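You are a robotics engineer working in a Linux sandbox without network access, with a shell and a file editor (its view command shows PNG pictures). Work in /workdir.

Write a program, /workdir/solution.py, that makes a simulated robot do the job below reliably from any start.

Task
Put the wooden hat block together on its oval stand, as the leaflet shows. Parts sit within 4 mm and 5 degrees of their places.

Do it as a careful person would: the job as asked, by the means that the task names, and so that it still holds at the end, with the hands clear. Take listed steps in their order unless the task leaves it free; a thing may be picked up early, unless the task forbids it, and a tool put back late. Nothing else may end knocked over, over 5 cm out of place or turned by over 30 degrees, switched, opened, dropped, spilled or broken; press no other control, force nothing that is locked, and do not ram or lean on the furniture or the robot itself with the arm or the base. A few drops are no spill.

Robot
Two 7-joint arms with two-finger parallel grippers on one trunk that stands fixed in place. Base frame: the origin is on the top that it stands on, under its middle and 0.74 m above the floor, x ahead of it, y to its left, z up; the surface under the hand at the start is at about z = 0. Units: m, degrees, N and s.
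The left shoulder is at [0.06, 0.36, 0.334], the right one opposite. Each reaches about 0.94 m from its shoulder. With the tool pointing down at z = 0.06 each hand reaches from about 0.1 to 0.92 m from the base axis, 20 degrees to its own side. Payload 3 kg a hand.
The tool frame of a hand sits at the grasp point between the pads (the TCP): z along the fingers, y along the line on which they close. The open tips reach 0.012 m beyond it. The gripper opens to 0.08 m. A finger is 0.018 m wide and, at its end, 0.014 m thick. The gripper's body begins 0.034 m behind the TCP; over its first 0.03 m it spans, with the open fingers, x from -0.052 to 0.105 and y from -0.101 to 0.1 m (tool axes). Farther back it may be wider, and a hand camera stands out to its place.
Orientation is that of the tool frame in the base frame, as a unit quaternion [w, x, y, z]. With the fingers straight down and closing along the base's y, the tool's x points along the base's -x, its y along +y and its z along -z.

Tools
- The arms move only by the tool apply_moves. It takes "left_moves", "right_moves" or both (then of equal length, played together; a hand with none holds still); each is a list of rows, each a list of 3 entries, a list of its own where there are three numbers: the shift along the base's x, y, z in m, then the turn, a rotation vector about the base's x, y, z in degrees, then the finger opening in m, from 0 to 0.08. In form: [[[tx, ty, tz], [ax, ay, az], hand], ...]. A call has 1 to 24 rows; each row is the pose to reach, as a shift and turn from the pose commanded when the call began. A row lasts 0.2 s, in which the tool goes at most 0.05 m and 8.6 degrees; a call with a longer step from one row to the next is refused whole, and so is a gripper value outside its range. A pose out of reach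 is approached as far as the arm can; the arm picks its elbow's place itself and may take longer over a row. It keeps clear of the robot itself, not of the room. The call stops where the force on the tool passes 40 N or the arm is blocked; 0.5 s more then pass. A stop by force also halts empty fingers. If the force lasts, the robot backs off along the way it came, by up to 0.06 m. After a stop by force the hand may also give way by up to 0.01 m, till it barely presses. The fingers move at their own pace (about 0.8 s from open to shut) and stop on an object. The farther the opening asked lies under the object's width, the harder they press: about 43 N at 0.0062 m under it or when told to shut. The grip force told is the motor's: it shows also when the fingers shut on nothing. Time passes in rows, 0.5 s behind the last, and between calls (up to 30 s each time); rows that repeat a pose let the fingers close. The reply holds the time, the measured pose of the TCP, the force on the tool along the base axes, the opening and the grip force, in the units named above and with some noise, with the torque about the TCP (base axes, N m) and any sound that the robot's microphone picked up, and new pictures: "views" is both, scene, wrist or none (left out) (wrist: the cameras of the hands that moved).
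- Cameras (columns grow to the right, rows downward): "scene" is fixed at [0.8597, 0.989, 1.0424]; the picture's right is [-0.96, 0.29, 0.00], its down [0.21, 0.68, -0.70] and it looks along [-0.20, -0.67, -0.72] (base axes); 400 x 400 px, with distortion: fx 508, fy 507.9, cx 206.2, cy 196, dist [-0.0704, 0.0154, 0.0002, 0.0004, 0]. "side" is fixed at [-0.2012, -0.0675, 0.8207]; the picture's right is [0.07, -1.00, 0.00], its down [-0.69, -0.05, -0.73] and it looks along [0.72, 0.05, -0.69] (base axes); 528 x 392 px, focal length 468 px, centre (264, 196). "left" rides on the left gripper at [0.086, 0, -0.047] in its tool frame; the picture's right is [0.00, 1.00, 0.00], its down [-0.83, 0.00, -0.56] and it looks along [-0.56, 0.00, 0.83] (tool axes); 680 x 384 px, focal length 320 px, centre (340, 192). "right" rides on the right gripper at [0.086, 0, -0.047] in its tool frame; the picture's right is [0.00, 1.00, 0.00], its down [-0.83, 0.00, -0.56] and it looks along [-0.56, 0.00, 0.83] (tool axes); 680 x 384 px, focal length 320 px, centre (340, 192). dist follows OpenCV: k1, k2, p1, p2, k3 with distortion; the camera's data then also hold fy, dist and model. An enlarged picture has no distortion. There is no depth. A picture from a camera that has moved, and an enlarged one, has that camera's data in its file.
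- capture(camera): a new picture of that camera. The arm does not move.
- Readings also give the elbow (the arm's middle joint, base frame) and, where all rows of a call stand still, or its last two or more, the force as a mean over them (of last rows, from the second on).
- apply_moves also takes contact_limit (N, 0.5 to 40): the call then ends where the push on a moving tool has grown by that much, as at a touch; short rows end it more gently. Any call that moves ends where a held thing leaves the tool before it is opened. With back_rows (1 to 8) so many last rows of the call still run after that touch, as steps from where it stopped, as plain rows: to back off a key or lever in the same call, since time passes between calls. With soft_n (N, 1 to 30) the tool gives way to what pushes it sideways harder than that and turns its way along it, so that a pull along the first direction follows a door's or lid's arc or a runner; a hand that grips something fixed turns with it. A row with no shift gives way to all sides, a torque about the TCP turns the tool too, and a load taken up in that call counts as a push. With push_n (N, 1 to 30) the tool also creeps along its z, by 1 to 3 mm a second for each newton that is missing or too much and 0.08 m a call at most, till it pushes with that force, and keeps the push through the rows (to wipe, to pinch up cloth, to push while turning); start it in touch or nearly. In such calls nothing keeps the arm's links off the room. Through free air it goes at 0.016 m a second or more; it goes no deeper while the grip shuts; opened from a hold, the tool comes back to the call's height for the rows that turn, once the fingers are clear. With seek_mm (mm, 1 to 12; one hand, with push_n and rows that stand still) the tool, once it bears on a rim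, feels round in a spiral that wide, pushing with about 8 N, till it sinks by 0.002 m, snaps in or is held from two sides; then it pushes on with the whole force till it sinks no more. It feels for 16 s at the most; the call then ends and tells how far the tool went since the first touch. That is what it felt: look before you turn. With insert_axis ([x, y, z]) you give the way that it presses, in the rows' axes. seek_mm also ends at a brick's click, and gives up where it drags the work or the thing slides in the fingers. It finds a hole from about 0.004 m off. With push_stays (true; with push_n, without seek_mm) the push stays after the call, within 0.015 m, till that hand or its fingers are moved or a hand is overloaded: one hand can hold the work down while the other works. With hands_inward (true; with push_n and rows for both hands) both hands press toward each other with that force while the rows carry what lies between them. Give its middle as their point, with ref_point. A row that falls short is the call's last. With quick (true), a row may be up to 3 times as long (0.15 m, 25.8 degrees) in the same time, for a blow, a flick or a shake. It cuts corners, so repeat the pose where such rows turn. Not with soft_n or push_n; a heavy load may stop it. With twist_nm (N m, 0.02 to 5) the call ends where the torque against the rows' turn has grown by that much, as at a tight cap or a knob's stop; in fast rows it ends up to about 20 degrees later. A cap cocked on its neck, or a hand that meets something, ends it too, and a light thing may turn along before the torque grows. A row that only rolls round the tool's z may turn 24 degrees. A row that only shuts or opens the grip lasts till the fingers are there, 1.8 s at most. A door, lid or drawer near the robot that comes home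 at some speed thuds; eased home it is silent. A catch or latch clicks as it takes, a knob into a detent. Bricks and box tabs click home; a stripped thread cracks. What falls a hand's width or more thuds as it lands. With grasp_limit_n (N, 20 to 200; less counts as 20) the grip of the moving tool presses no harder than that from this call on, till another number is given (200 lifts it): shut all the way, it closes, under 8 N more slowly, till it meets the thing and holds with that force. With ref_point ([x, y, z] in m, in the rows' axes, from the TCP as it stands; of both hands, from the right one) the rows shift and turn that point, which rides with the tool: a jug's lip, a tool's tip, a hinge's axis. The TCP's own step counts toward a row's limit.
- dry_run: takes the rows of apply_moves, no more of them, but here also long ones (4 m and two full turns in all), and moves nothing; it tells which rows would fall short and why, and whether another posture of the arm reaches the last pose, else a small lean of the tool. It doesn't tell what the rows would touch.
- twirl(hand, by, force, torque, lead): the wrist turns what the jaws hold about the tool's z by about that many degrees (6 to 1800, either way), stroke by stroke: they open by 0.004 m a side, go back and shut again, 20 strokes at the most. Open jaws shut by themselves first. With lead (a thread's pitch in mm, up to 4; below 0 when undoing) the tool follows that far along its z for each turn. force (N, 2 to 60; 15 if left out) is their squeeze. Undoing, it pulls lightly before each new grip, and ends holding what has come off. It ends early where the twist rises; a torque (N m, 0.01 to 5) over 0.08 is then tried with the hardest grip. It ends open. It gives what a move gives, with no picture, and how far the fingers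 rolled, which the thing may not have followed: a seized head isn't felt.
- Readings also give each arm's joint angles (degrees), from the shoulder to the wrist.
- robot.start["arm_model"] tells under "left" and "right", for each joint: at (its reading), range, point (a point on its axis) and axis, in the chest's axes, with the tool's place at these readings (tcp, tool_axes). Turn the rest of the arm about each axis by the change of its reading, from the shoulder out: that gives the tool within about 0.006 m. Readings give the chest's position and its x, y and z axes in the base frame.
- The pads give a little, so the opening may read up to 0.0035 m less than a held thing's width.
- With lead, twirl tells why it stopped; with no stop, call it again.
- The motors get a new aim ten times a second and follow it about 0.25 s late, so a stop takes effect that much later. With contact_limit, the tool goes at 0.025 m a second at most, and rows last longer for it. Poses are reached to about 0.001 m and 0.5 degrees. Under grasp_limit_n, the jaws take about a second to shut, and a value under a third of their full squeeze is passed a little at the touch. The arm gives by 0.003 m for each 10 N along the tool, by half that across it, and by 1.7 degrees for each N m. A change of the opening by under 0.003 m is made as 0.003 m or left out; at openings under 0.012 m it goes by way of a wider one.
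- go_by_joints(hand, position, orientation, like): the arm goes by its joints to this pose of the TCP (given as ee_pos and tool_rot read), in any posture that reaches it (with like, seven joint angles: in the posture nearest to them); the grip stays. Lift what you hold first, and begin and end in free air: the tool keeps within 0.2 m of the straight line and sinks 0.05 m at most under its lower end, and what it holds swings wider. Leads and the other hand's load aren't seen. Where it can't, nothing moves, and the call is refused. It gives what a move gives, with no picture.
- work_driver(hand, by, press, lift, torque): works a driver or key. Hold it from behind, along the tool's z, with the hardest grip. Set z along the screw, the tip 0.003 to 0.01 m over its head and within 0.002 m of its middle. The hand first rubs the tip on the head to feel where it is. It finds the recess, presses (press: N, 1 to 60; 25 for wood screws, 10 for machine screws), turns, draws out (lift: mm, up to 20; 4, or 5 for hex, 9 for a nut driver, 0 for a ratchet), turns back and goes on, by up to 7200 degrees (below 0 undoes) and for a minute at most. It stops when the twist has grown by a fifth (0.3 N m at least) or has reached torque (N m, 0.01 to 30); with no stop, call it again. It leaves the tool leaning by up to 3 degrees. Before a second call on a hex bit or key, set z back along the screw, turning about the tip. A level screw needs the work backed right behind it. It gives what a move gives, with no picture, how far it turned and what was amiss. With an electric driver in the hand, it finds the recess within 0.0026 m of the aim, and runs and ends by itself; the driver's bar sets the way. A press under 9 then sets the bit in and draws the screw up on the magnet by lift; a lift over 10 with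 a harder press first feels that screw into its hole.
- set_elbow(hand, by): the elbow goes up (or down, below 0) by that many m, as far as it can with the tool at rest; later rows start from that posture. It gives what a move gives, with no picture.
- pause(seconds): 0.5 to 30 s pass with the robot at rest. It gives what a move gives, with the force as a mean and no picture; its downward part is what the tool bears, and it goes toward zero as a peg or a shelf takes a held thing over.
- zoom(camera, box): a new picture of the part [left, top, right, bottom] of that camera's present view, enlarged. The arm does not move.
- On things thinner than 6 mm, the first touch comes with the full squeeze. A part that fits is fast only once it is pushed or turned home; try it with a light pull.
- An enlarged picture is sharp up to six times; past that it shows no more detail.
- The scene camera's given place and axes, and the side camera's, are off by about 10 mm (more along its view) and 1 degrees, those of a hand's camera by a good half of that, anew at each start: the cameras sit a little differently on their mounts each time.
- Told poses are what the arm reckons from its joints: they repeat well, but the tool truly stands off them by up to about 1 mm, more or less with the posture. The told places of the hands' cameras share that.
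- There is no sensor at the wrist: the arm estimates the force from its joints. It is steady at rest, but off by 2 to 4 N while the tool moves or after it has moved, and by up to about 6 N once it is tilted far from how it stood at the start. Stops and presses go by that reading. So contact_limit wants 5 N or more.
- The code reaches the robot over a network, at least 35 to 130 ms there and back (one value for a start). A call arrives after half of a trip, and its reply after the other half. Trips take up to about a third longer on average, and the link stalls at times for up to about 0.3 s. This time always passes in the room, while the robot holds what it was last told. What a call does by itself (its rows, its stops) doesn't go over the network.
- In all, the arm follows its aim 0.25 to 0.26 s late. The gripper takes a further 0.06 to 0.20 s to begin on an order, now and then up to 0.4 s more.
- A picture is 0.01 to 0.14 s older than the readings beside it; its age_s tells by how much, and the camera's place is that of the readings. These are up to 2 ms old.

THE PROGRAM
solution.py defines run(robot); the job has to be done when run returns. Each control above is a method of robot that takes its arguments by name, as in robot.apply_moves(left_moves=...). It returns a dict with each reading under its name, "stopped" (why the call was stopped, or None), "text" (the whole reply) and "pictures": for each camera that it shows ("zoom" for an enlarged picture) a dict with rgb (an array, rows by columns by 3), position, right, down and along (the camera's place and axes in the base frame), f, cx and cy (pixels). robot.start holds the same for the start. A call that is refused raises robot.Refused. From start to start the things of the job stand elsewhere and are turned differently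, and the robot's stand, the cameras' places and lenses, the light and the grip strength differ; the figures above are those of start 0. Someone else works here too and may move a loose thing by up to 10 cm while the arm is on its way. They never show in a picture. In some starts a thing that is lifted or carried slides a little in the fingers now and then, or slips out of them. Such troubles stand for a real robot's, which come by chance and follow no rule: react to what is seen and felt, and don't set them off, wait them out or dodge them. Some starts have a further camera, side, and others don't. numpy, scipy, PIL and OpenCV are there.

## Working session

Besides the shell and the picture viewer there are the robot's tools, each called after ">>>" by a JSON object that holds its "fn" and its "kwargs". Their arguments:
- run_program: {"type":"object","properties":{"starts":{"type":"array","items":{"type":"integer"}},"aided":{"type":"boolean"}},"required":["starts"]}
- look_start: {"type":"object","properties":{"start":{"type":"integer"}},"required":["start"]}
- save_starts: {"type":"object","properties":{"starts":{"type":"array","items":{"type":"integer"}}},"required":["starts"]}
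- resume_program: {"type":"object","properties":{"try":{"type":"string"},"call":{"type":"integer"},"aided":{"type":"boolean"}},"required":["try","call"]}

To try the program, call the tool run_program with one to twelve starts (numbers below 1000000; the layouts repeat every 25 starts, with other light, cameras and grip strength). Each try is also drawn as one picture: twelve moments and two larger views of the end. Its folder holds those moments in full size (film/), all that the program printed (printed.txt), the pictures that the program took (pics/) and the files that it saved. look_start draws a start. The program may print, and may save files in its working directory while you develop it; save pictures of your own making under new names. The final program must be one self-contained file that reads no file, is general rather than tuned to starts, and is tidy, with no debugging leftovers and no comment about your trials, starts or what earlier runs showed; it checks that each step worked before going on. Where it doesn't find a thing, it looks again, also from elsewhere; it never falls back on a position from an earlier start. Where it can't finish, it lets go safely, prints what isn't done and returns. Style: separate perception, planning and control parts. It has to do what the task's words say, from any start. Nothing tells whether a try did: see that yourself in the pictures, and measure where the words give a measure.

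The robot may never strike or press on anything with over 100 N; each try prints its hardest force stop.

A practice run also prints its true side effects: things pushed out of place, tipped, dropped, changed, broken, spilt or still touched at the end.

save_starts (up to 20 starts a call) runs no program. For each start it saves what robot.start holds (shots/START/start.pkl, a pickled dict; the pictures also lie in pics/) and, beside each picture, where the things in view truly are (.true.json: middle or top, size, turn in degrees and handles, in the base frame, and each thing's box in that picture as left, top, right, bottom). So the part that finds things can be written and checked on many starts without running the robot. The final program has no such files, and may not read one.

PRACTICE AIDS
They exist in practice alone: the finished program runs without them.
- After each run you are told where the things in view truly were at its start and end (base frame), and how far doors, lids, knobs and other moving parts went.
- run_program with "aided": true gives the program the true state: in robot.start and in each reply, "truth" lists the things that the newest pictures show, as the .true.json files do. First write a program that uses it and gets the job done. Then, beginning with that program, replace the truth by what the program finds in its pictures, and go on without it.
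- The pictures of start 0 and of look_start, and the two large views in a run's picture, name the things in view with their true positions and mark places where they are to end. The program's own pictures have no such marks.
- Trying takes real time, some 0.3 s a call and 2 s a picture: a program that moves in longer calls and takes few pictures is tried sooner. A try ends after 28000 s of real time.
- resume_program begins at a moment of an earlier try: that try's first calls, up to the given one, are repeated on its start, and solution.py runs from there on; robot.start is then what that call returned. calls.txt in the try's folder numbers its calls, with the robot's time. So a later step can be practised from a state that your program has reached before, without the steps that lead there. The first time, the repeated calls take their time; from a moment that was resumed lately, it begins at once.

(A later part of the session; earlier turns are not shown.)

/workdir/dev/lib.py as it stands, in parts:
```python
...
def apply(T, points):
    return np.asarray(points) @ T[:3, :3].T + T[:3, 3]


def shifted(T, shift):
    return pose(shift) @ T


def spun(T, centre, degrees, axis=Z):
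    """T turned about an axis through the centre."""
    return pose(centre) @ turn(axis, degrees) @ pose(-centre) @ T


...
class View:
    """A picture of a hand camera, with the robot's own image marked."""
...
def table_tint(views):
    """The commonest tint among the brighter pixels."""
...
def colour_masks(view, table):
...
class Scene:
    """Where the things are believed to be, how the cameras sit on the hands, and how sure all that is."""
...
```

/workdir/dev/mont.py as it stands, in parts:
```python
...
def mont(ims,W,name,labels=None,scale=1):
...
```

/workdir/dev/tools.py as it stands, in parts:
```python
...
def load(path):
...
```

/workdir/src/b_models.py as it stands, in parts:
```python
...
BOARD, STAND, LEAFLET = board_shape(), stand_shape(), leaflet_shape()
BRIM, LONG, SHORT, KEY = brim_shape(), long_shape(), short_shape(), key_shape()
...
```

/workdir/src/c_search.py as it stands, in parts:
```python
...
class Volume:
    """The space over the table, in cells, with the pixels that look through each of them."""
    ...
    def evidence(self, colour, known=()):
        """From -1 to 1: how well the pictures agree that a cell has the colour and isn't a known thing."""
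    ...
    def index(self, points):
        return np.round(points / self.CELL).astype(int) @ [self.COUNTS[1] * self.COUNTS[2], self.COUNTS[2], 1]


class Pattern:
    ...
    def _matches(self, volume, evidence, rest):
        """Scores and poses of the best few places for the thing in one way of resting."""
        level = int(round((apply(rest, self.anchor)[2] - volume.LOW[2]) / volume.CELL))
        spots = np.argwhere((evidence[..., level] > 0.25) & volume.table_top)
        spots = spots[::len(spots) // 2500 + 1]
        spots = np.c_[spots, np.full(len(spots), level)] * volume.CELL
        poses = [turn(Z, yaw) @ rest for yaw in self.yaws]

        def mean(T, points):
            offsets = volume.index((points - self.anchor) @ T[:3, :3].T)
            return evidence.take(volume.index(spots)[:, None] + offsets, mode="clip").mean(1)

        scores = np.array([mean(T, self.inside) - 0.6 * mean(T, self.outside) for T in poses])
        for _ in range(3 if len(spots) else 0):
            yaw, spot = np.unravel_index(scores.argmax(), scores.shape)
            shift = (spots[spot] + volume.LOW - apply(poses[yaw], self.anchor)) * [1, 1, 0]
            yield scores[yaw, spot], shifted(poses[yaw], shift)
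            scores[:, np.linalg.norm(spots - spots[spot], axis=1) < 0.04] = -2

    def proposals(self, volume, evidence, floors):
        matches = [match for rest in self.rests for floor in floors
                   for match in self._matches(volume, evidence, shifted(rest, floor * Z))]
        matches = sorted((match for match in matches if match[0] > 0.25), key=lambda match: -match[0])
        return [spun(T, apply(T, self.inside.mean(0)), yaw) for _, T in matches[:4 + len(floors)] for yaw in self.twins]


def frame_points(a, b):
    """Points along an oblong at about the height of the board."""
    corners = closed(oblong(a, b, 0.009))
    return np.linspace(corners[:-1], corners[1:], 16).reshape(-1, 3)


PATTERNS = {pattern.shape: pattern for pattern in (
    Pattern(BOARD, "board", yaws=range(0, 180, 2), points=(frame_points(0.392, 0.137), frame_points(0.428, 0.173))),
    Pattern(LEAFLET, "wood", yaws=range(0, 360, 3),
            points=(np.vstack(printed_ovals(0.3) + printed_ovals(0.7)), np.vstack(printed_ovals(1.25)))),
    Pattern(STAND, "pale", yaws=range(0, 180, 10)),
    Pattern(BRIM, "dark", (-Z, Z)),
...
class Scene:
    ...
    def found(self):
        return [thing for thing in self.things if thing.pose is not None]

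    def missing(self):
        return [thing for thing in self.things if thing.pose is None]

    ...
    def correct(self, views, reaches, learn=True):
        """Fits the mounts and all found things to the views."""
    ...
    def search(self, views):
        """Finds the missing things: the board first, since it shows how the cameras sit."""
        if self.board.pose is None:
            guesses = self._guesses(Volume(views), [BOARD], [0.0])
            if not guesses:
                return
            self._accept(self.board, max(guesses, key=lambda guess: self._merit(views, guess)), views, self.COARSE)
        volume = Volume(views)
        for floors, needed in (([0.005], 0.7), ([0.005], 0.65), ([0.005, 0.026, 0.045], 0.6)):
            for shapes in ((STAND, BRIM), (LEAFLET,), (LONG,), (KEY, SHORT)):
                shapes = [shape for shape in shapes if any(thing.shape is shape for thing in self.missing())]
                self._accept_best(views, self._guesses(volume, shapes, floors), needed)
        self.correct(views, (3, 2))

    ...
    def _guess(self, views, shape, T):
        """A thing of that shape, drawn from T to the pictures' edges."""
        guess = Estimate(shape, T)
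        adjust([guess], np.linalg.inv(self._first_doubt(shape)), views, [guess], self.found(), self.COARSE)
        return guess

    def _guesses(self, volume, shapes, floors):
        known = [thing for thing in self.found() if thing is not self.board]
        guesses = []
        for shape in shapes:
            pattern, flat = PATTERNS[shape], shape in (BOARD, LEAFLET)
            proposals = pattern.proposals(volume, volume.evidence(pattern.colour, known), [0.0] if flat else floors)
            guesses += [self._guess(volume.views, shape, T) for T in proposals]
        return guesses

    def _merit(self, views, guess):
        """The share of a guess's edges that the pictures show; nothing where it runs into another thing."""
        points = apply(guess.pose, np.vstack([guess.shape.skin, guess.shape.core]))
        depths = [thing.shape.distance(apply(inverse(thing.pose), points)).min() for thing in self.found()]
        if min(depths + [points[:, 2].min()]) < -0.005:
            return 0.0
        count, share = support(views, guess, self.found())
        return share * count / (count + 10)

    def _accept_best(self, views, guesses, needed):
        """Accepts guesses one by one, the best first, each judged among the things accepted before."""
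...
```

```bash
cd /workdir; cat src/d_planning.py src/e_control.py dev/rec.py dev/tools.py dev/t4.py dev/e7.py dev/build.py
```

```text
# ======================================================================================
# Planning: clearances, routes and viewpoints
# ======================================================================================

TOOL_DOWN = turn(Y, 180)


class Room:
    """The table and all the solids that a moving arm has to keep clear of."""

    FAR = 0.04

    def __init__(self, things, solids=()):
        self.solids = [(solid, thing.pose) for thing in things for solid in thing.shape.solids]
        self.solids += [(solid, np.eye(4)) for solid in solids]

    def clearance(self, clouds, radii=0.0):
        """For each cloud of points or balls, the least distance to anything, FAR at most."""
        points = clouds.reshape(-1, 3)
        radii = np.broadcast_to(radii, clouds.shape[:2]).ravel()
        gaps = np.minimum(points[:, 2] - radii, self.FAR)
        reach = self.FAR + radii.max()
        for solid, T in self.solids:
            corners = apply(T, solid.corners)
            low, high = corners.min(0) - reach, corners.max(0) + reach
            near = np.flatnonzero(points[:, 2] < high[2])
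            near = near[((points[near] > low) & (points[near] < high)).all(1)]
            gaps[near] = np.minimum(gaps[near], solid.distance(apply(inverse(T), points[near])) - radii[near])
        return gaps.reshape(len(clouds), -1).min(1)

    def clearance_at(self, poses, points):
        """The clearance of one rigid cloud at each of the poses."""
        poses = np.reshape(poses, (-1, 4, 4))
        return self.clearance(points @ poses[:, :3, :3].transpose(0, 2, 1) + poses[:, None, :3, 3])

    def hides(self, eye, points):
        hidden = np.zeros(len(points), bool)
        for solid, T in self.solids:
            hidden |= solid.hides(apply(inverse(T), eye), apply(inverse(T), points), -0.001)
        return hidden


def viewpoint(eye, target, facing):
    """The tool pose whose camera looks from eye at target, with the picture's lower edge toward a heading."""
    along = unit(np.subtract(target, eye))
    right = unit(np.cross(turn(Z, facing)[:3, 0] + 0.5 * Z, along))
    return pose(eye, np.c_[right, np.cross(along, right), along]) @ inverse(CAMERA_ON_TOOL)


def mirrored(hand, point):
    return np.multiply(point, [1, 1 if hand == "left" else -1, 1])


def survey_poses(hand, again=False):
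    """Views from high up that cover this hand's side of the table; again, from other places."""
    views = [((0.42, 0.46, 0.54), (0.62, 0.42, 0), 0), ((0.38, 0.12, 0.54), (0.58, 0.18, 0), 25),
             ((0.62, 0.16, 0.54), (0.26, 0.16, 0), -165), ((0.56, 0.62, 0.52), (0.48, 0.36, 0), -95)]
    if again:
        views = [((0.36, 0.50, 0.58), (0.44, 0.36, 0), -60), ((0.72, 0.34, 0.52), (0.40, 0.34, 0), -150),
                 ((0.55, 0.02, 0.56), (0.55, 0.34, 0), 70), ((0.42, 0.25, 0.58), (0.70, 0.25, 0), 0)]
    side = mirrored(hand, Y)[1]
    return [viewpoint(mirrored(hand, eye), mirrored(hand, target), side * facing) for eye, target, facing in views]


class Planner:
    """Finds postures and routes for the arms as they stand, among the things as they are believed to lie."""

    ROUTE_GAP = 0.025
    COARSE_GRIPPER = thinned(Gripper.points(FULL_OPENING), 0.02)

    def __init__(self, body, scene):
        self.body, self.scene = body, scene

    def room(self, hand, without=(), other_arm=True):
        clouds = self.body.clouds(other(hand))
        arm = clouds[:5] + [np.vstack(clouds[5:])] if other_arm else clouds[:1]
        return Room([thing for thing in self.scene.found() if thing not in without],
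                    [MAST] + [Solid(cloud) for cloud in arm])

    def clearance(self, hand, q, room):
        """The clearance of the whole arm in each posture."""
        chain = self.body.chains[hand]
        return np.minimum(room.clearance(*chain.balls(q)), room.clearance_at(chain.forward(q)[2], self.COARSE_GRIPPER))

    def home(self, hand):
        return self.body.chains[hand].postures(pose(mirrored(hand, (0.42, 0.48, 0.42))) @ TOOL_DOWN)[0][0]

    def route(self, hand, goal):
        """Postures that lead to the goal through free air, or None."""
        chain, start, room = self.body.chains[hand], self.body.joints(hand), self.room(hand)
        ends = chain.forward([start, goal])[2]
        routes = [[goal]]
        for rise in (0.08, 0.2):
            (above_start, above_goal), _ = chain.follow([start, goal], shifted(ends, rise * Z))
            routes += [[above_goal, goal], [above_start, goal], [above_start, above_goal, goal]]
        routes += [[self.home(hand), goal], [above_start, self.home(hand), above_goal, goal]]
        needed = min(self.ROUTE_GAP, self.clearance(hand, np.array([start, goal]), room).min() - 0.002)
        lowest = min(*ends[:, 2, 3], 0.3) - 0.02
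        for route in routes:
            path = np.vstack([np.linspace(a, b, int(np.abs(b - a).max() / 4) + 2) for a, b in zip([start] + route, route)])
            if chain.forward(path)[2][:, 2, 3].min() > lowest and self.clearance(hand, path, room).min() > needed:
                return route
        return None


# ======================================================================================
# Control: the robot's readings and moves
# ======================================================================================

class Setback(Exception):
    """A step didn't work; the job goes on from a fresh look."""


class Body:
    """The robot, with poses in place of its rows and readings."""

    ROWS_PER_CALL = 20

    def __init__(self, robot):
        self.robot, self.state = robot, robot.start
        chest = pose(self.state["chest position"], np.array(self.state["chest axes"]).T)
        self.chains = {hand: Chain(self.state["arm_model"][hand], chest) for hand in HANDS}
        self.openings = dict.fromkeys(HANDS, FULL_OPENING)

    def call(self, control, **arguments):
        try:
            reply = getattr(self.robot, control)(**arguments)
        except self.robot.Refused as refusal:
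            raise Setback(f"{control} was refused: {refusal}")
        self.state = {**self.state, **reply}
        return reply

    def tool(self, hand):
        w, x, y, z = self.state[hand + "_tool_rot"]
        return pose(self.state[hand + "_ee_pos"], Rotation.from_quat([x, y, z, w]).as_matrix())

    def joints(self, hand):
        return np.array(self.state[hand + "_joint angles"])

    def width(self, hand):
        return self.state[hand + "_width"]

    def clouds(self, hand):
        return self.chains[hand].clouds(self.joints(hand), self.width(hand))

    def move(self, hand, poses, step=0.04, **options):
        """Takes the tool through the poses in straight lines; tells why it stopped early, if it did."""
        path = [self.tool(hand)]
        for goal in poses:
            start = path[-1]
            distance, angle = gap_between(start, goal)
            count = max(int(np.ceil(max(distance / step, angle / 7.5))), 1)
            path += [between(start, goal, (i + 1) / count) for i in range(count)]
        for first in range(0, len(path) - 1, self.ROWS_PER_CALL):
            twists = [twist_between(path[first], T) for T in path[first + 1:first + 1 + self.ROWS_PER_CALL]]
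            rows = [[t[:3].tolist(), np.degrees(t[3:]).tolist(), self.openings[hand]] for t in twists]
            stopped = self.call("apply_moves", **{hand + "_moves": rows}, **options)["stopped"]
            if stopped:
                return stopped
        return None

    def swing(self, hand, q):
        """Takes the arm to a posture by its joints."""
        T = self.chains[hand].forward(q)[2][0]
        x, y, z, w = Rotation.from_matrix(T[:3, :3]).as_quat()
        reply = self.call("go_by_joints", hand=hand, position=T[:3, 3].tolist(), orientation=[w, x, y, z], like=q.tolist())
        if reply["stopped"] or gap_between(self.tool(hand), T)[0] > 0.02:
            raise Setback(f"the {hand} arm didn't arrive: {reply['stopped']}")
import pickle as _pk, time as _tm
class Rec:
    def __init__(s,robot):
        s._r=robot; s.start=robot.start; s.Refused=robot.Refused; s.log=[]
    def __getattr__(s,name):
        def f(**kw):
            t=_tm.time()
            try: r=getattr(s._r,name)(**kw)
            except s.Refused as e:
                s.log.append((name,kw,dict(refused=str(e)))); raise
            s.log.append((name,kw,dict(r,wall=_tm.time()-t))); return r
        return f
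    def save(s): _pk.dump(dict(start=dict(s.start),log=s.log),open('rec.pkl','wb'))
import lib
from lib import *
import pickle,glob,json,time
from mont import mont
np.set_printoptions(precision=3,suppress=True,linewidth=160)
def load(path):
    D=pickle.load(open(path,'rb'))
    class R: start=D['start']
    body=Body(R); shots=[]; truth={}
    for i,(n,kw,r) in enumerate(D['log']):
        body.state={**body.state,**r}
        if n in('capture','zoom'):
            shots.append(dict(cam=kw['camera'],pic=r['pictures'][kw['camera'] if n=='capture' else 'zoom'],clouds=body.clouds('left')+body.clouds('right'),call=i+1,state=body.state))
    return D,shots
def truths(D):
    seen={}
    for r in [D['start']]+[r for _,_,r in D['log']]:
        t=r.get('truth') or []
        if isinstance(t,dict): t=t.get('things',[])
        for x in t: seen[(x['name'],tuple(x['centre']))]=x
    return list(seen.values())
def from_truth(t):
    sh={'oval':STAND,'brim':BRIM,'long':LONG,'shor':SHORT,'key ':KEY,'hat ':BOARD,'leaf':getattr(lib,'LEAFLET',None)}.get(t['name'][:4])
    if not sh or (t['name'][:4]=='leaf' and t['centre'][1]<-.45): return None
    T=pose(t['centre'])@turn(Z,t['yaw'])
    if t['tilt']>60: T=T@turn(X,-90)
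    return Estimate(sh,T@pose(-sh.middle))
def draw(v,things,S=1,reach=3):
    im=cv2.resize(np.uint8(np.clip(v.rgb*(0.6+0.4*v.clear[...,None]),0,1)*255),None,fx=S,fy=S,interpolation=cv2.INTER_CUBIC)
    for s in sight_all([v],things,things,reach):
        for u,m,w in zip(v.project(apply(s.thing.pose,s.points)),s.misses(),s.weights):
            q=np.round((u+.5)*S-.5).astype(int); cv2.circle(im,(int(q[0]),int(q[1])),1,(0,255,0) if abs(m)<1 and w>.3 else (255,0,0) if w>.3 else (0,0,255),-1)
    return im
from tools import *
import sys
def one(path,sel=slice(0,8),pic=False):
    D,shots=load(path); sc=Scene(); t=time.time()
    views=[View(x['pic'],sc.mounts[x['cam']],x['clouds']) for x in shots[sel]]
    sc.search(views); tr=[e for t_ in truths(D) if (e:=from_truth(t_))]
    o=f'{path[-16:-8]} {time.time()-t:.0f}s '
    for th in sc.things:
        n=th.shape.name[:2]
        if th.pose is None: o+=f'{n} MISSING|'; continue
        c=[e for e in tr if e.shape is th.shape]
        d=min([np.linalg.norm((apply(e.pose,e.shape.middle)-apply(th.pose,e.shape.middle))) for e in c]+[.099])
        tilt=angle_between(th.pose[:3,2],Z)
        o+=f'{n} {100*support(views,th,sc.found())[1]:.0f} {d*1e3:.0f}'+(f' t{tilt:.0f}' if tilt>1.5 else '')+'|'
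    if pic: mont([draw(v,sc.found()) for v in views],3,'../v/m.png',scale=.9)
    return o
if __name__=='__main__':
    from multiprocessing import Pool
    cv2.setNumThreads(0)
    paths=[p for a in sys.argv[1:] for p in sorted(glob.glob(f'../runs/{a}/rec.pkl'))]
    if len(paths)==1: print(one(paths[0],pic=True))
    else:
        with Pool(2) as p:
            for o in p.imap(one,paths): print(o,flush=True)
class Sc:
    def found(s): return []
def run(robot):
    robot=Rec(robot); body=Body(robot); pl=Planner(body,Sc())
    try:
        for again in (False,True):
            for hand in HANDS:
                r=pl.route(other(hand),pl.home(other(hand)))
                for q in r: body.swing(other(hand),q)
                Q,ok=body.chains[hand].postures(survey_poses(hand,again))
                for q,o in zip(Q,ok):
                    r=pl.route(hand,q) if o else None
                    if r is None: print('no route',hand,o); continue
                    for x in r: body.swing(hand,x)
                    pass
                    body.call('capture',camera=hand)
    except Setback as e: print(e)
    robot.save()
import sys,glob
parts=sorted(glob.glob('/workdir/src/*.py'))
txt=''.join(open(p).read() for p in parts)
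open('/workdir/dev/lib.py','w').write(txt)
if len(sys.argv)>1:
    for extra in sys.argv[1:]:
        if extra!='final': txt+='\n\n'+open('/workdir/dev/'+extra).read()
    open('/workdir/solution.py','w').write(txt)
```

```bash
cd /workdir/dev; export OMP_NUM_THREADS=1 OPENBLAS_NUM_THREADS=1; python build.py; python t4.py '012_start*'; cat t6.py; cat mont.py
```

```text
_start12 11s bo 98 1|le 89 99|st 82 2|br 79 1|br 77 1 t10|lo 93 3|lo 95 2 t8|sh 85 3|sh 82 2|ke 89 3|
_start13 8s bo 98 3|le 90 99|st 86 1|br 78 2|br 81 2 t4|lo 95 1|lo 96 1|sh 84 1|sh 92 1|ke 92 1|
_start15 8s bo 98 2|le 68 2|st 88 2|br 85 1|br 85 2|lo 92 2|lo 96 2|sh 94 2|sh 95 2|ke 91 2|
_start16 7s bo 98 2|le 90 1|st 86 1|br 81 1|br 82 1|lo 94 1|lo 94 1 t6|sh 88 2|sh 93 1|ke 89 2 t88|
_start17 8s bo 99 1|le 89 99|st 89 1|br 82 1|br 80 2|lo 95 2|lo 97 2|sh 92 2|sh 96 2|ke 96 2|
_start19 10s bo 96 2|le 89 2|st 84 2|br 80 2|br 81 2|lo 93 3|lo 96 2|sh MISSING|sh 83 2|ke 87 3 t87|
_start21 8s bo 98 2|le 90 99|st 86 0|br 83 1|br 81 1|lo 96 1|lo 98 2|sh 83 2|sh 88 2|ke 90 1 t88|
_start22 8s bo 98 4|le 87 99|st 88 2|br 81 3|br 84 2|lo 96 1|lo 98 1|sh 90 1|sh 95 1|ke 96 2|
_start23 8s bo 99 3|le 90 1|st 84 2|br 77 1|br 77 1|lo 97 2 t7|lo 97 2|sh 83 3|sh 88 2|ke 91 2|
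_start26 9s bo 98 4|le 70 99|st 89 2|br 83 2|br 85 2|lo MISSING|lo 95 1|sh 92 1|sh 92 1|ke 90 1|
from tools import *
import sys
s=int(sys.argv[1]); names=sys.argv[2].split(',')
D,shots=load(f'../runs/011_start{s}/rec.pkl'); sc=Scene()
views=[View(x['pic'],sc.mounts[x['cam']],x['clouds']) for x in shots[:8]]
tr=[e for t_ in truths(D) if (e:=from_truth(t_))]
g0=Scene._guess
def g(self,views,shape,T):
    r=g0(self,views,shape,T)
    if shape.name[:2] in names:
        def d(T): return min([(round(np.linalg.norm(apply(e.pose,shape.middle)-apply(T,shape.middle))*1e3),round(gap_between(e.pose,T)[1])) for e in tr if e.shape is shape]+[(999,0)])
        print(shape.name[:2],T[:3,3].round(2),d(T),'->',d(r.pose),round(self._merit(views,r),2),round(support(views,r,self.found())[1],2),end=' | ')
    return r
Scene._guess=g
a0=Scene._accept
def a(self,thing,guess,views,reaches):
    a0(self,thing,guess,views,reaches); print('\nACCEPT',thing.shape.name,round(support(views,thing,self.found())[1],2))
Scene._accept=a
sc.search(views)
import pickle,sys,cv2,numpy as np
from PIL import Image
def mont(ims,W,name,labels=None,scale=1):
    h=max(i.shape[0] for i in ims); w=max(i.shape[1] for i in ims)
    out=np.zeros((h*((len(ims)+W-1)//W),w*W,3),np.uint8)
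    for k,i in enumerate(ims):
        i=np.ascontiguousarray(i).copy()
        if labels is not None: cv2.putText(i,str(labels[k]),(5,22),0,0.7,(255,0,0),2)
        out[k//W*h:k//W*h+i.shape[0],k%W*w:k%W*w+i.shape[1]]=i
    if scale!=1: out=cv2.resize(out,None,fx=scale,fy=scale,interpolation=cv2.INTER_AREA if scale<1 else cv2.INTER_CUBIC)
    Image.fromarray(out).save(name)
if __name__=='__main__':
    L=pickle.load(open(sys.argv[1],'rb'))['log']; idx=eval(sys.argv[2]); print(len(L))
    mont([L[i]['rgb'] for i in idx],int(sys.argv[3]),'v/m.png',list(idx),float(sys.argv[4]) if len(sys.argv)>4 else 1)
```

View /workdir/start0/pics/000_scene.png

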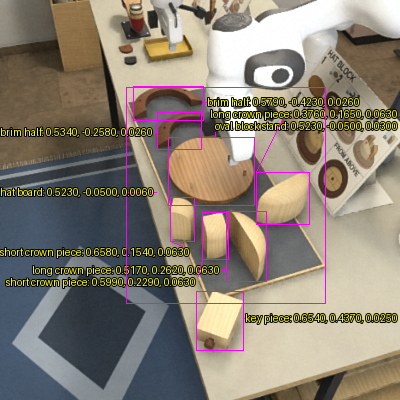

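```bash
cd /workdir/dev; export OMP_NUM_THREADS=1 OPENBLAS_NUM_THREADS=1; sed -i "s#../runs/011_start{s}/rec.pkl#../runs/{sys.argv[3]}_start{s}/rec.pkl#" t6.py; python t6.py 19 sh 012; echo; python t6.py 26 lo 012; python t4.py 012_start26
```

```text
ACCEPT board 0.88

ACCEPT stand 0.84

ACCEPT brim half 0.81

ACCEPT brim half 0.78

ACCEPT leaflet 0.89

ACCEPT long crown piece 0.96

ACCEPT long crown piece 0.93
sh [ 0.43 -0.69  0.03] (937, 132) -> (949, 148) 0.0 0.29 | sh [ 0.48 -0.63  0.03] (941, 92) -> (925, 84) 0.14 0.15 | sh [ 0.42 -0.59  0.03] (940, 110) -> (947, 111) 0.23 0.24 | sh [ 0.38 -0.64  0.03] (936, 167) -> (915, 165) 0.28 0.29 | sh [0.65 0.28 0.  ] (6, 101) -> (3, 90) 0.52 0.54 | sh [0.65 0.28 0.  ] (7, 169) -> (11, 179) 0.42 0.45 | sh [0.64 0.28 0.  ] (8, 79) -> (4, 88) 0.42 0.44 | sh [0.65 0.27 0.  ] (7, 11) -> (2, 1) 0.79 0.83 | sh [ 0.5  -0.67  0.03] (976, 92) -> (990, 103) 0.0 0.33 | sh [ 0.45 -0.63  0.03] (975, 110) -> (966, 125) 0.0 0.18 | sh [ 0.4  -0.69  0.03] (971, 167) -> (985, 176) 0.0 0.42 | sh [ 0.46 -0.73  0.03] (972, 132) -> (970, 133) 0.0 0.11 | sh [ 0.42 -0.69  0.03] (943, 105) -> (949, 115) 0.0 0.37 | sh [ 0.47 -0.64  0.03] (944, 160) -> (929, 158) 0.2 0.21 | sh [ 0.42 -0.59  0.03] (948, 138) -> (950, 136) 0.32 0.33 | sh [ 0.37 -0.64  0.03] (946, 94) -> (934, 93) 0.22 0.23 | sh [0.67 0.34 0.03] (41, 101) -> (48, 102) 0.17 0.18 | sh [0.61 0.31 0.03] (43, 153) -> (49, 154) 0.0 0.21 | sh [0.65 0.25 0.03] (43, 145) -> (36, 141) 0.16 0.17 | sh [0.71 0.28 0.03] (40, 96) -> (43, 100) 0.0 0.2 | 
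ACCEPT key piece 0.87

ACCEPT short crown piece 0.84
sh [ 0.43 -0.69  0.03] (937, 132) -> (948, 148) 0.0 0.31 | sh [ 0.48 -0.63  0.03] (941, 92) -> (922, 80) 0.18 0.19 | sh [ 0.42 -0.59  0.03] (940, 110) -> (947, 111) 0.25 0.26 | sh [ 0.38 -0.64  0.03] (936, 167) -> (915, 167) 0.25 0.26 | sh [ 0.42 -0.69  0.03] (937, 105) -> (949, 114) 0.0 0.34 | sh [ 0.47 -0.64  0.03] (938, 160) -> (917, 165) 0.3 0.31 | sh [ 0.42 -0.59  0.03] (942, 138) -> (949, 135) 0.3 0.31 | sh [ 0.37 -0.64  0.03] (940, 94) -> (920, 95) 0.17 0.18 | sh [ 0.5  -0.67  0.03] (977, 92) -> (990, 103) 0.0 0.34 | sh [ 0.44 -0.63  0.03] (976, 110) -> (972, 112) 0.0 0.13 | sh [ 0.4  -0.69  0.03] (973, 167) -> (985, 175) 0.0 0.42 | sh [ 0.45 -0.73  0.03] (973, 132) -> (971, 132) 0.0 0.2 | sh [ 0.42 -0.69  0.03] (938, 94) -> (951, 84) 0.0 0.43 | sh [ 0.47 -0.64  0.03] (941, 105) -> (916, 105) 0.27 0.28 | sh [ 0.42 -0.59  0.03] (942, 160) -> (949, 154) 0.29 0.3 | sh [ 0.37 -0.64  0.03] (938, 138) -> (918, 136) 0.19 0.2 | sh [ 0.5  -0.69  0.03] (976, 153) -> (983, 145) 0.0 0.35 | sh [ 0.45 -0.63  0.03] (980, 145) -> (968, 151) 0.0 0.18 | sh [ 0.4  -0.68  0.03] (979, 96) -> (990, 93) 0.0 0.38 | sh [ 0.44 -0.73  0.03] (976, 101) -> (967, 112) 0.0 0.2 | sh [ 0.43 -0.69  0.03] (937, 132) -> (948, 148) 0.0 0.31 | sh [ 0.48 -0.63  0.03] (941, 92) -> (922, 80) 0.18 0.19 | sh [ 0.42 -0.59  0.03] (940, 110) -> (947, 111) 0.25 0.26 | sh [ 0.38 -0.64  0.03] (936, 167) -> (915, 167) 0.25 0.26 | sh [0.65 0.36 0.03] (15, 39) -> (3, 30) 0.34 0.36 | sh [0.65 0.36 0.03] (15, 51) -> (8, 56) 0.3 0.32 | sh [0.65 0.36 0.03] (16, 141) -> (11, 138) 0.3 0.32 | sh [0.65 0.36 0.03] (16, 129) -> (5, 113) 0.35 0.37 | sh [ 0.42 -0.69  0.03] (937, 105) -> (949, 114) 0.0 0.34 | sh [ 0.47 -0.64  0.03] (938, 160) -> (917, 165) 0.3 0.31 | sh [ 0.42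 -0.59  0.03] (942, 138) -> (949, 135) 0.3 0.31 | sh [ 0.37 -0.64  0.03] (940, 94) -> (920, 95) 0.17 0.18 | sh [ 0.5  -0.67  0.03] (977, 92) -> (990, 103) 0.0 0.34 | sh [ 0.44 -0.63  0.03] (976, 110) -> (972, 112) 0.0 0.13 | sh [ 0.4  -0.69  0.03] (973, 167) -> (985, 175) 0.0 0.42 | sh [ 0.45 -0.73  0.03] (973, 132) -> (971, 132) 0.0 0.2 | sh [ 0.42 -0.69  0.03] (938, 94) -> (951, 84) 0.0 0.43 | sh [ 0.47 -0.64  0.03] (941, 105) -> (916, 105) 0.27 0.28 | sh [ 0.42 -0.59  0.03] (942, 160) -> (949, 154) 0.29 0.3 | sh [ 0.37 -0.64  0.03] (938, 138) -> (918, 136) 0.19 0.2 | sh [ 0.5  -0.69  0.03] (976, 153) -> (983, 145) 0.0 0.35 | sh [ 0.45 -0.63  0.03] (980, 145) -> (968, 151) 0.0 0.18 | sh [ 0.4  -0.68  0.03] (979, 96) -> (990, 93) 0.0 0.38 | sh [ 0.44 -0.73  0.03] (976, 101) -> (967, 112) 0.0 0.2 | sh [0.65 0.36 0.  ] (10, 129) -> (5, 110) 0.34 0.37 | sh [0.65 0.36 0.  ] (8, 39) -> (2, 19) 0.39 0.41 | sh [0.65 0.36 0.  ] (8, 51) -> (9, 55) 0.31 0.33 | sh [0.65 0.36 0.  ] (10, 141) -> (10, 149) 0.0 0.44 | 

ACCEPT board 0.79

ACCEPT brim half 0.84

ACCEPT stand 0.87

ACCEPT brim half 0.82
lo [0.51 0.26 0.  ] (7, 1) -> (2, 1) 0.92 0.95 | lo [0.52 0.26 0.  ] (11, 179) -> (21, 177) 0.0 0.25 | lo [0.29 0.24 0.03] (28, 180) -> (15, 180) 0.42 0.44 | lo [0.38 0.26 0.03] (28, 180) -> (29, 179) 0.43 0.44 | lo [0.57 0.35 0.  ] (105, 69) -> (111, 75) 0.25 0.26 | lo [0.58 0.34 0.  ] (107, 111) -> (114, 113) 0.2 0.21 | lo [ 0.47 -0.75  0.03] (989, 180) -> (999, 0) 0.0 0.53 | lo [ 0.56 -0.73  0.03] (981, 180) -> (993, 177) 0.0 0.35 | lo [0.31 0.23 0.03] (47, 79) -> (40, 87) 0.34 0.36 | lo [0.29 0.14 0.03] (40, 101) -> (40, 92) 0.37 0.38 | 
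ACCEPT long crown piece 0.95

ACCEPT short crown piece 0.92

ACCEPT short crown piece 0.92

ACCEPT key piece 0.9

ACCEPT leaflet 0.69
lo [0.29 0.24 0.03] (28, 180) -> (16, 179) 0.43 0.44 | lo [0.38 0.26 0.03] (28, 180) -> (29, 179) 0.43 0.44 | lo [ 0.47 -0.75  0.03] (989, 180) -> (999, 0) 0.0 0.53 | lo [ 0.56 -0.73  0.03] (981, 180) -> (992, 175) 0.0 0.32 | lo [0.36 0.23 0.  ] (49, 167) -> (51, 173) 0.23 0.24 | lo [0.35 0.22 0.  ] (45, 92) -> (42, 98) 0.0 0.13 | lo [0.29 0.2  0.03] (37, 180) -> (25, 179) 0.42 0.44 | lo [0.38 0.2  0.03] (25, 180) -> (34, 176) 0.4 0.41 | lo [0.32 0.21 0.03] (32, 91) -> (30, 86) 0.0 0.32 | lo [0.33 0.3  0.03] (24, 89) -> (29, 93) 0.0 0.26 | lo [0.29 0.24 0.03] (28, 180) -> (16, 179) 0.43 0.44 | lo [0.38 0.26 0.03] (28, 180) -> (29, 179) 0.43 0.44 | lo [ 0.47 -0.75  0.03] (989, 180) -> (999, 0) 0.0 0.53 | lo [ 0.56 -0.73  0.03] (981, 180) -> (992, 175) 0.0 0.32 | lo [0.36 0.23 0.  ] (49, 167) -> (51, 173) 0.23 0.24 | lo [0.35 0.22 0.  ] (45, 92) -> (42, 98) 0.0 0.13 | lo [0.29 0.21 0.07] (51, 180) -> (49, 176) 0.44 0.45 | lo [0.38 0.24 0.07] (47, 180) -> (44, 178) 0.35 0.36 | lo [0.36 0.23 0.03] (65, 179) -> (63, 179) 0.26 0.27 | lo [0.35 0.22 0.03] (61, 90) -> (80, 94) 0.31 0.32 | lo [0.29 0.2  0.03] (37, 180) -> (25, 179) 0.42 0.44 | lo [0.38 0.2  0.03] (25, 180) -> (34, 176) 0.4 0.41 | lo [0.33 0.19 0.03] (62, 94) -> (57, 94) 0.15 0.15 | lo [0.34 0.2  0.03] (62, 158) -> (73, 151) 0.17 0.18 | _start26 9s bo 98 4|le 70 99|st 89 2|br 83 2|br 85 2|lo MISSING|lo 95 1|sh 92 1|sh 92 1|ke 90 1|
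```

View /workdir/v/m.png

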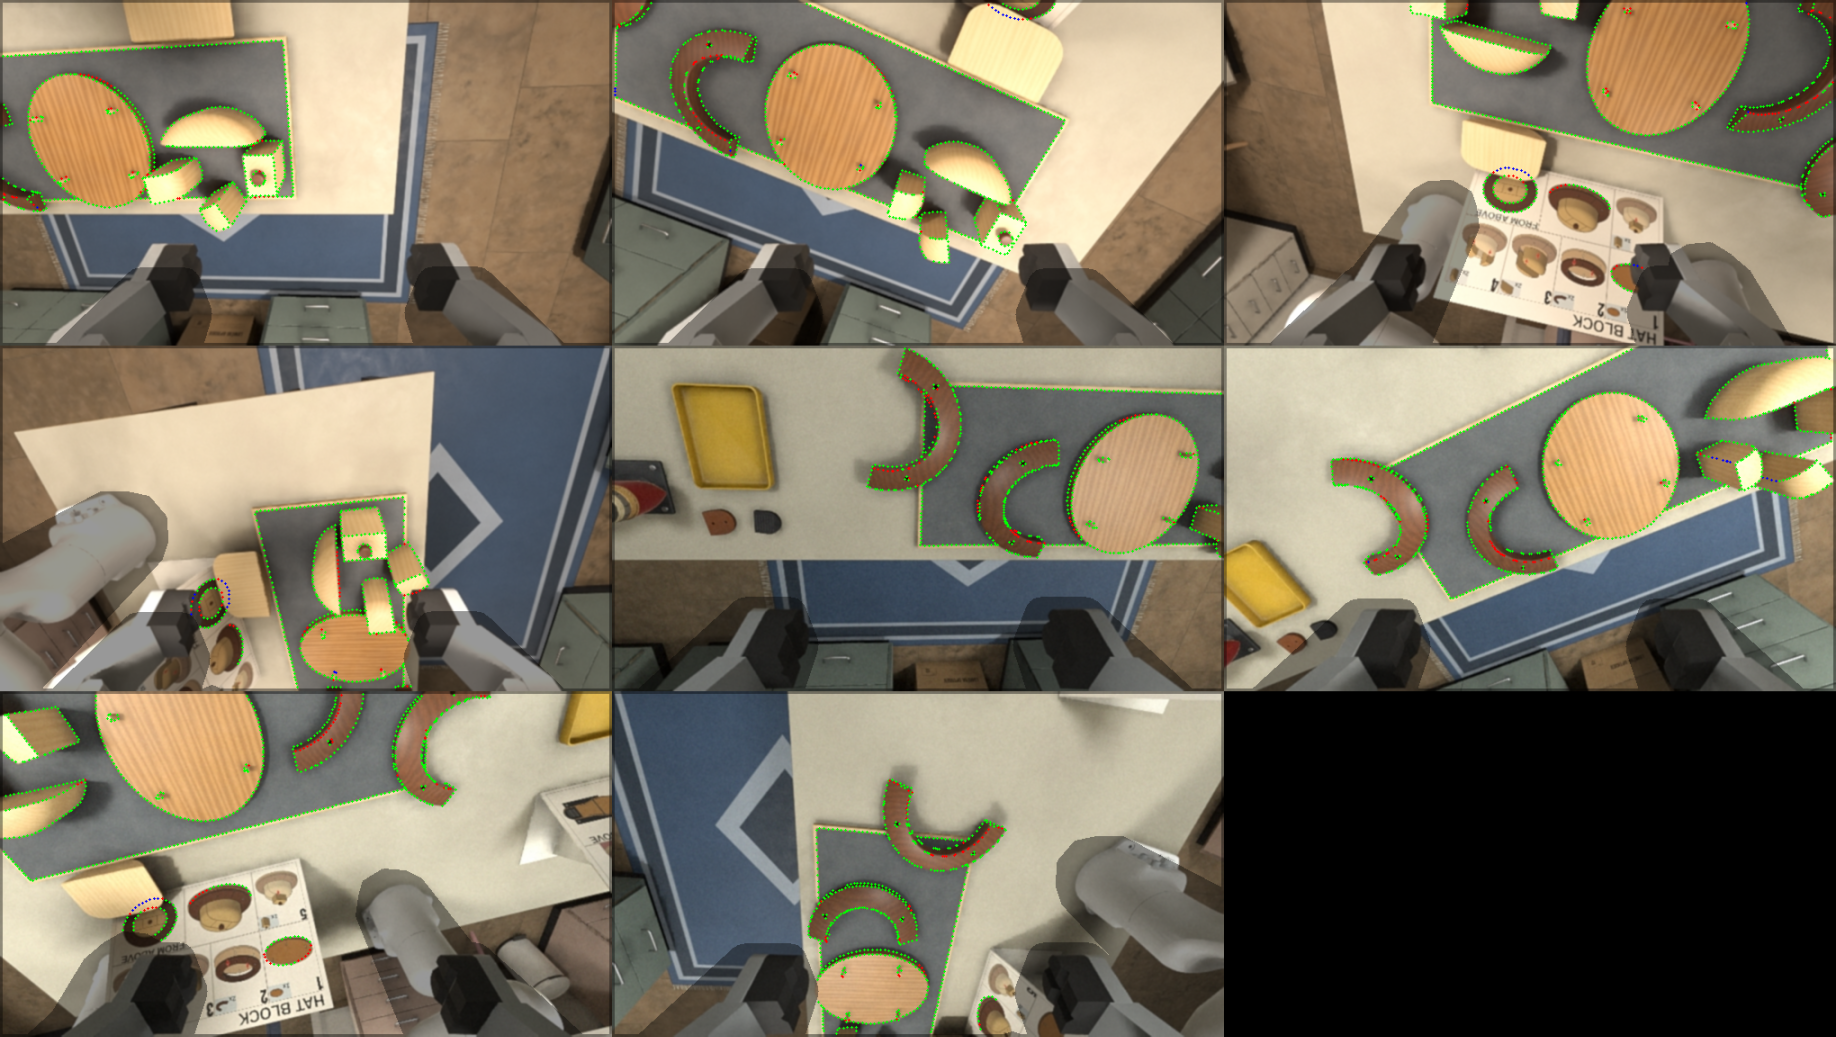

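```bash
cd /workdir; python - <<'E'
p='src/c_search.py'; s=open(p).read()
old=s[s.index("    def proposals(self"):s.index("def frame_points")]
new='''    def proposals(self, volume, evidence, floors, thorough):
        """Poses worth fitting: the best few, or the best of each way of resting at each likely place."""
        matches = [(score, i, T) for i, rest in enumerate(self.rests) for floor in floors
                   for score, T in self._matches(volume, evidence, shifted(rest, floor * Z)) if score > 0.2]
        places, chosen = [], {}
        for _, rest, T in sorted(matches, key=lambda match: -match[0]):
            middle = apply(T, self.inside.mean(0))
            near = [i for i, place in enumerate(places) if np.linalg.norm((middle - place)[:2]) < 0.04]
            places += [] if near else [middle]
            chosen.setdefault((near[0] if near else len(places) - 1, rest), (T, middle))
        kept = [match for (place, _), match in chosen.items() if place < 5] if thorough else list(chosen.values())[:5]
        twins = range(0, 360, 45) if thorough and len(self.twins) > 2 else self.twins
        return [spun(T, middle, yaw) for T, middle in kept for yaw in twins]


'''
s=s.replace(old,new)
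s=s.replace("for _ in range(3 if len(spots) else 0):","for _ in range(4 if len(spots) else 0):")
s=s.replace('''guesses = self._guesses(Volume(views), [BOARD], [0.0])''','''guesses = self._guesses(Volume(views), [BOARD], [0.0], False)''')
old=s[s.index("        for floors, needed in (([0.005]"):s.index("        self.correct(views, (3, 2))")]
new='''        for floors, thorough, needed in (([0.005], False, 0.7), ([0.005], True, 0.65), ([0.026, 0.045], True, 0.6)):
            for shapes in ((STAND, BRIM), (LEAFLET,), (LONG,), (KEY, SHORT)):
                shapes = [shape for shape in shapes if any(thing.shape is shape for thing in self.missing())]
                self._accept_best(views, self._guesses(volume, shapes, floors, thorough), needed)
'''
s=s.replace(old,new)
old=s[s.index("    def _guesses(self"):s.index("    def _merit(")]
new='''    def _guesses(self, volume, shapes, floors, thorough):
        known = [thing for thing in self.found() if thing is not self.board]
        guesses = []
        for shape in shapes:
            pattern, heights = PATTERNS[shape], [0.0] if shape in (BOARD, LEAFLET) else floors
            proposals = pattern.proposals(volume, volume.evidence(pattern.colour, known), heights, thorough)
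            guesses += [self._guess(volume.views, shape, T) for T in proposals]
        return guesses

'''
s=s.replace(old,new)
open(p,'w').write(s)
E
cd dev; export OMP_NUM_THREADS=1 OPENBLAS_NUM_THREADS=1; python build.py; python t4.py '012_start*' '011_start*'
```

```text
_start12 13s bo 98 1|le 89 99|st 82 2|br 79 1|br 78 1 t10|lo 93 3|lo 95 2 t8|sh 85 3|sh 82 2|ke 89 3|
_start13 8s bo 98 3|le 90 99|st 86 1|br 78 2|br 81 2 t4|lo 95 1|lo 96 1|sh 84 1|sh 92 1|ke 92 1|
_start15 8s bo 98 2|le 68 2|st 88 2|br 85 1|br 85 2|lo 92 2|lo 96 2|sh 94 2|sh 95 2|ke 91 2|
_start16 8s bo 98 2|le 90 1|st 86 1|br 81 1|br 82 1|lo 94 1|lo 94 1 t6|sh 88 2|sh 93 1|ke 89 2 t88|
_start17 8s bo 99 1|le 89 99|st 89 1|br 82 1|br 80 2|lo 95 2|lo 97 2|sh 92 2|sh 96 2|ke 96 2|
_start19 12s bo 98 2|le 89 2|st 84 2|br 80 2|br 81 2|lo 93 3|lo 96 2|sh 90 2|sh 87 2|ke 88 3 t87|
_start21 8s bo 98 2|le 90 99|st 86 0|br 83 1|br 81 1|lo 96 1|lo 98 2|sh 83 2|sh 88 2|ke 90 1 t88|
_start22 7s bo 98 4|le 87 99|st 88 2|br 81 3|br 84 2|lo 96 1|lo 98 1|sh 90 1|sh 95 1|ke 96 2|
_start23 7s bo 99 3|le 90 1|st 84 2|br 77 1|br 77 1|lo 97 2 t7|lo 97 2|sh 83 3|sh 88 2|ke 91 2|
_start26 14s bo 98 3|le 83 99|st 89 2|br 83 2|br 85 2|lo 87 3 t88|lo 96 1|sh 92 1|sh 92 1|ke 90 1|
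1_start0 7s bo 98 3|le 87 99|st 88 1|br 81 2|br 82 2|lo 97 1|lo 98 0|sh 91 1|sh 95 1|ke 84 1 t88|
1_start1 10s bo 98 2|le 72 2|st 89 2|br 79 2|br 85 1|lo MISSING|lo 95 3|sh 88 3|sh 90 2|ke 92 2|
_start10 9s bo 98 3|le 87 99|st 88 2|br 83 2|br 83 2|lo 96 1|lo 97 2|sh 87 1|sh 91 2|ke 92 2|
_start11 8s bo 97 2|le 84 1|st 87 1|br 80 1|br 82 1|lo 95 2 t8|lo 95 2|sh 79 3|sh 92 2|ke 83 2|
1_start2 9s bo 98 2|le 87 99|st 89 2|br 84 2|br 85 1 t5|lo 91 3|lo 95 3|sh 87 3|sh 95 3|ke 87 3|
1_start3 9s bo 97 4|le 86 3|st 88 2|br 81 2|br 83 1|lo 90 2 t8|lo 94 2|sh 90 1|sh 88 1|ke 91 2 t15|
1_start4 9s bo 98 3|le 87 99|st 88 1|br 81 1|br 84 1|lo 94 1|lo 98 1|sh 90 2|sh 94 1|ke 94 2|
1_start5 9s bo 98 1|le 87 99|st 90 2|br 82 2|br 84 2|lo 94 2|lo 96 2|sh 94 2|sh 92 2|ke 90 2|
1_start6 9s bo 99 1|le 86 99|st 88 0|br 80 0|br 83 1|lo 93 2 t7|lo 96 2|sh 86 1|sh 91 1|ke 90 1|
1_start7 8s bo 98 2|le 87 2|st 86 1|br 84 0|br 84 2|lo 95 1|lo 97 1|sh 94 1|sh 90 1|ke 93 2|
1_start8 9s bo 98 1|le 87 99|st 89 1|br 87 2|br 87 2|lo 92 2 t89|lo 95 2|sh 91 3|sh 93 2|ke 89 2|
1_start9 8s bo 98 1|le 86 2|st 86 2|br 83 2 t4|br 84 2|lo 95 3|lo 97 3|sh 94 3|sh 91 3|ke 87 3 t88|
```

```bash
cd /workdir/dev; export OMP_NUM_THREADS=1 OPENBLAS_NUM_THREADS=1; python t6.py 1 lo 011 | tr '|' '\n' | grep -v ' -0\.[0-9][0-9] ' | awk '!s[$0]++' | head -50; cat > /tmp/a.py <<'E'
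from tools import *
D,shots=load('../runs/011_start1/rec.pkl'); sc=Scene()
views=[View(x['pic'],sc.mounts[x['cam']],x['clouds']) for x in shots[:4]]
t=table_tint(views); ims=[]
for v in views:
    m=colour_masks(v,t); ims+= [np.uint8(v.rgb*255), np.uint8(np.dstack([m['pale'],m['unsure'],m['dark']])*255)]
mont(ims,4,'../v/m.png',scale=.6)
E
PYTHONPATH=. python /tmp/a.py
```

```text
ACCEPT board 0.77
ACCEPT stand 0.87
ACCEPT brim half 0.85
ACCEPT brim half 0.79
lo [0.51 0.27 0.  ] (11, 1) -> (2, 1) 0.93 0.95 
 lo [0.52 0.28 0.  ] (19, 179) -> (28, 179) 0.0 0.23 
 lo [0.57 0.35 0.  ] (105, 69) -> (116, 80) 0.25 0.26 
 lo [0.58 0.34 0.  ] (107, 111) -> (119, 113) 0.18 0.18 
 lo [0.52 0.22 0.  ] (38, 179) -> (34, 179) 0.0 0.21 
 lo [0.51 0.22 0.  ] (45, 1) -> (2, 1) 0.91 0.93 
 lo [0.34 0.22 0.03] (49, 180) -> (40, 176) 0.0 0.14 
 lo [0.29 0.14 0.03] (46, 180) -> (43, 178) 0.0 0.14 
 lo [0.35 0.22 0.  ] (45, 90) -> (44, 88) 0.15 0.15 
 lo [0.36 0.22 0.  ] (50, 179) -> (46, 179) 0.27 0.28 
 
ACCEPT long crown piece 0.95
ACCEPT key piece 0.92
ACCEPT short crown piece 0.91
ACCEPT short crown piece 0.88
ACCEPT leaflet 0.72
lo [0.35 0.22 0.  ] (45, 90) -> (44, 88) 0.15 0.15 
 lo [0.36 0.22 0.  ] (50, 179) -> (47, 179) 0.27 0.27 
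 lo [0.29 0.2  0.03] (39, 180) -> (28, 172) 0.46 0.47 
 lo [0.38 0.19 0.03] (28, 180) -> (38, 167) 0.0 0.44 
 lo [0.29 0.21 0.03] (39, 159) -> (22, 162) 0.0 0.22 
 lo [0.37 0.17 0.03] (38, 21) -> (43, 5) 0.31 0.32 
 lo [0.34 0.27 0.  ] (59, 153) -> (56, 149) 0.18 0.18 
 lo [0.34 0.26 0.  ] (51, 96) -> (56, 97) 0.0 0.07 
 lo [ 0.47 -0.7   0.03] (991, 79) -> (984, 86) 0.0 0.43 
 lo [ 0.45 -0.8   0.03] (979, 101) -> (980, 98) 0.43 0.45 
 lo [0.35 0.22 0.03] (62, 90) -> (71, 97) 0.28 0.28 
 lo [0.36 0.22 0.03] (65, 179) -> (52, 179) 0.26 0.27 
 lo [0.29 0.23 0.05] (42, 180) -> (47, 177) 0.31 0.32 
 lo [0.38 0.27 0.05] (38, 180) -> (40, 177) 0.29 0.3 
 lo [ 0.43 -0.7   0.03] (932, 97) -> (941, 101) 0.29 0.31 
 lo [ 0.44 -0.7   0.03] (932, 151) -> (936, 153) 0.07 0.07 
 lo [0.29 0.21 0.05] (42, 169) -> (17, 180) 0.3 0.31 
 lo [0.38 0.18 0.05] (42, 11) -> (26, 4) 0.41 0.42 
 lo [0.33 0.21 0.05] (46, 91) -> (32, 86) 0.0 0.29 
 lo [0.33 0.3  0.05] (40, 89) -> (31, 90) 0.0 0.22 Traceback (most recent call last):
  File "/tmp/a.py", line 1, in <module>
    from tools import *
  File "/workdir/dev/tools.py", line 1, in <module>
    import lib
  File "/workdir/dev/lib.py", line 5, in <module>
    import cv2
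ModuleNotFoundError: No module named 'cv2'
```

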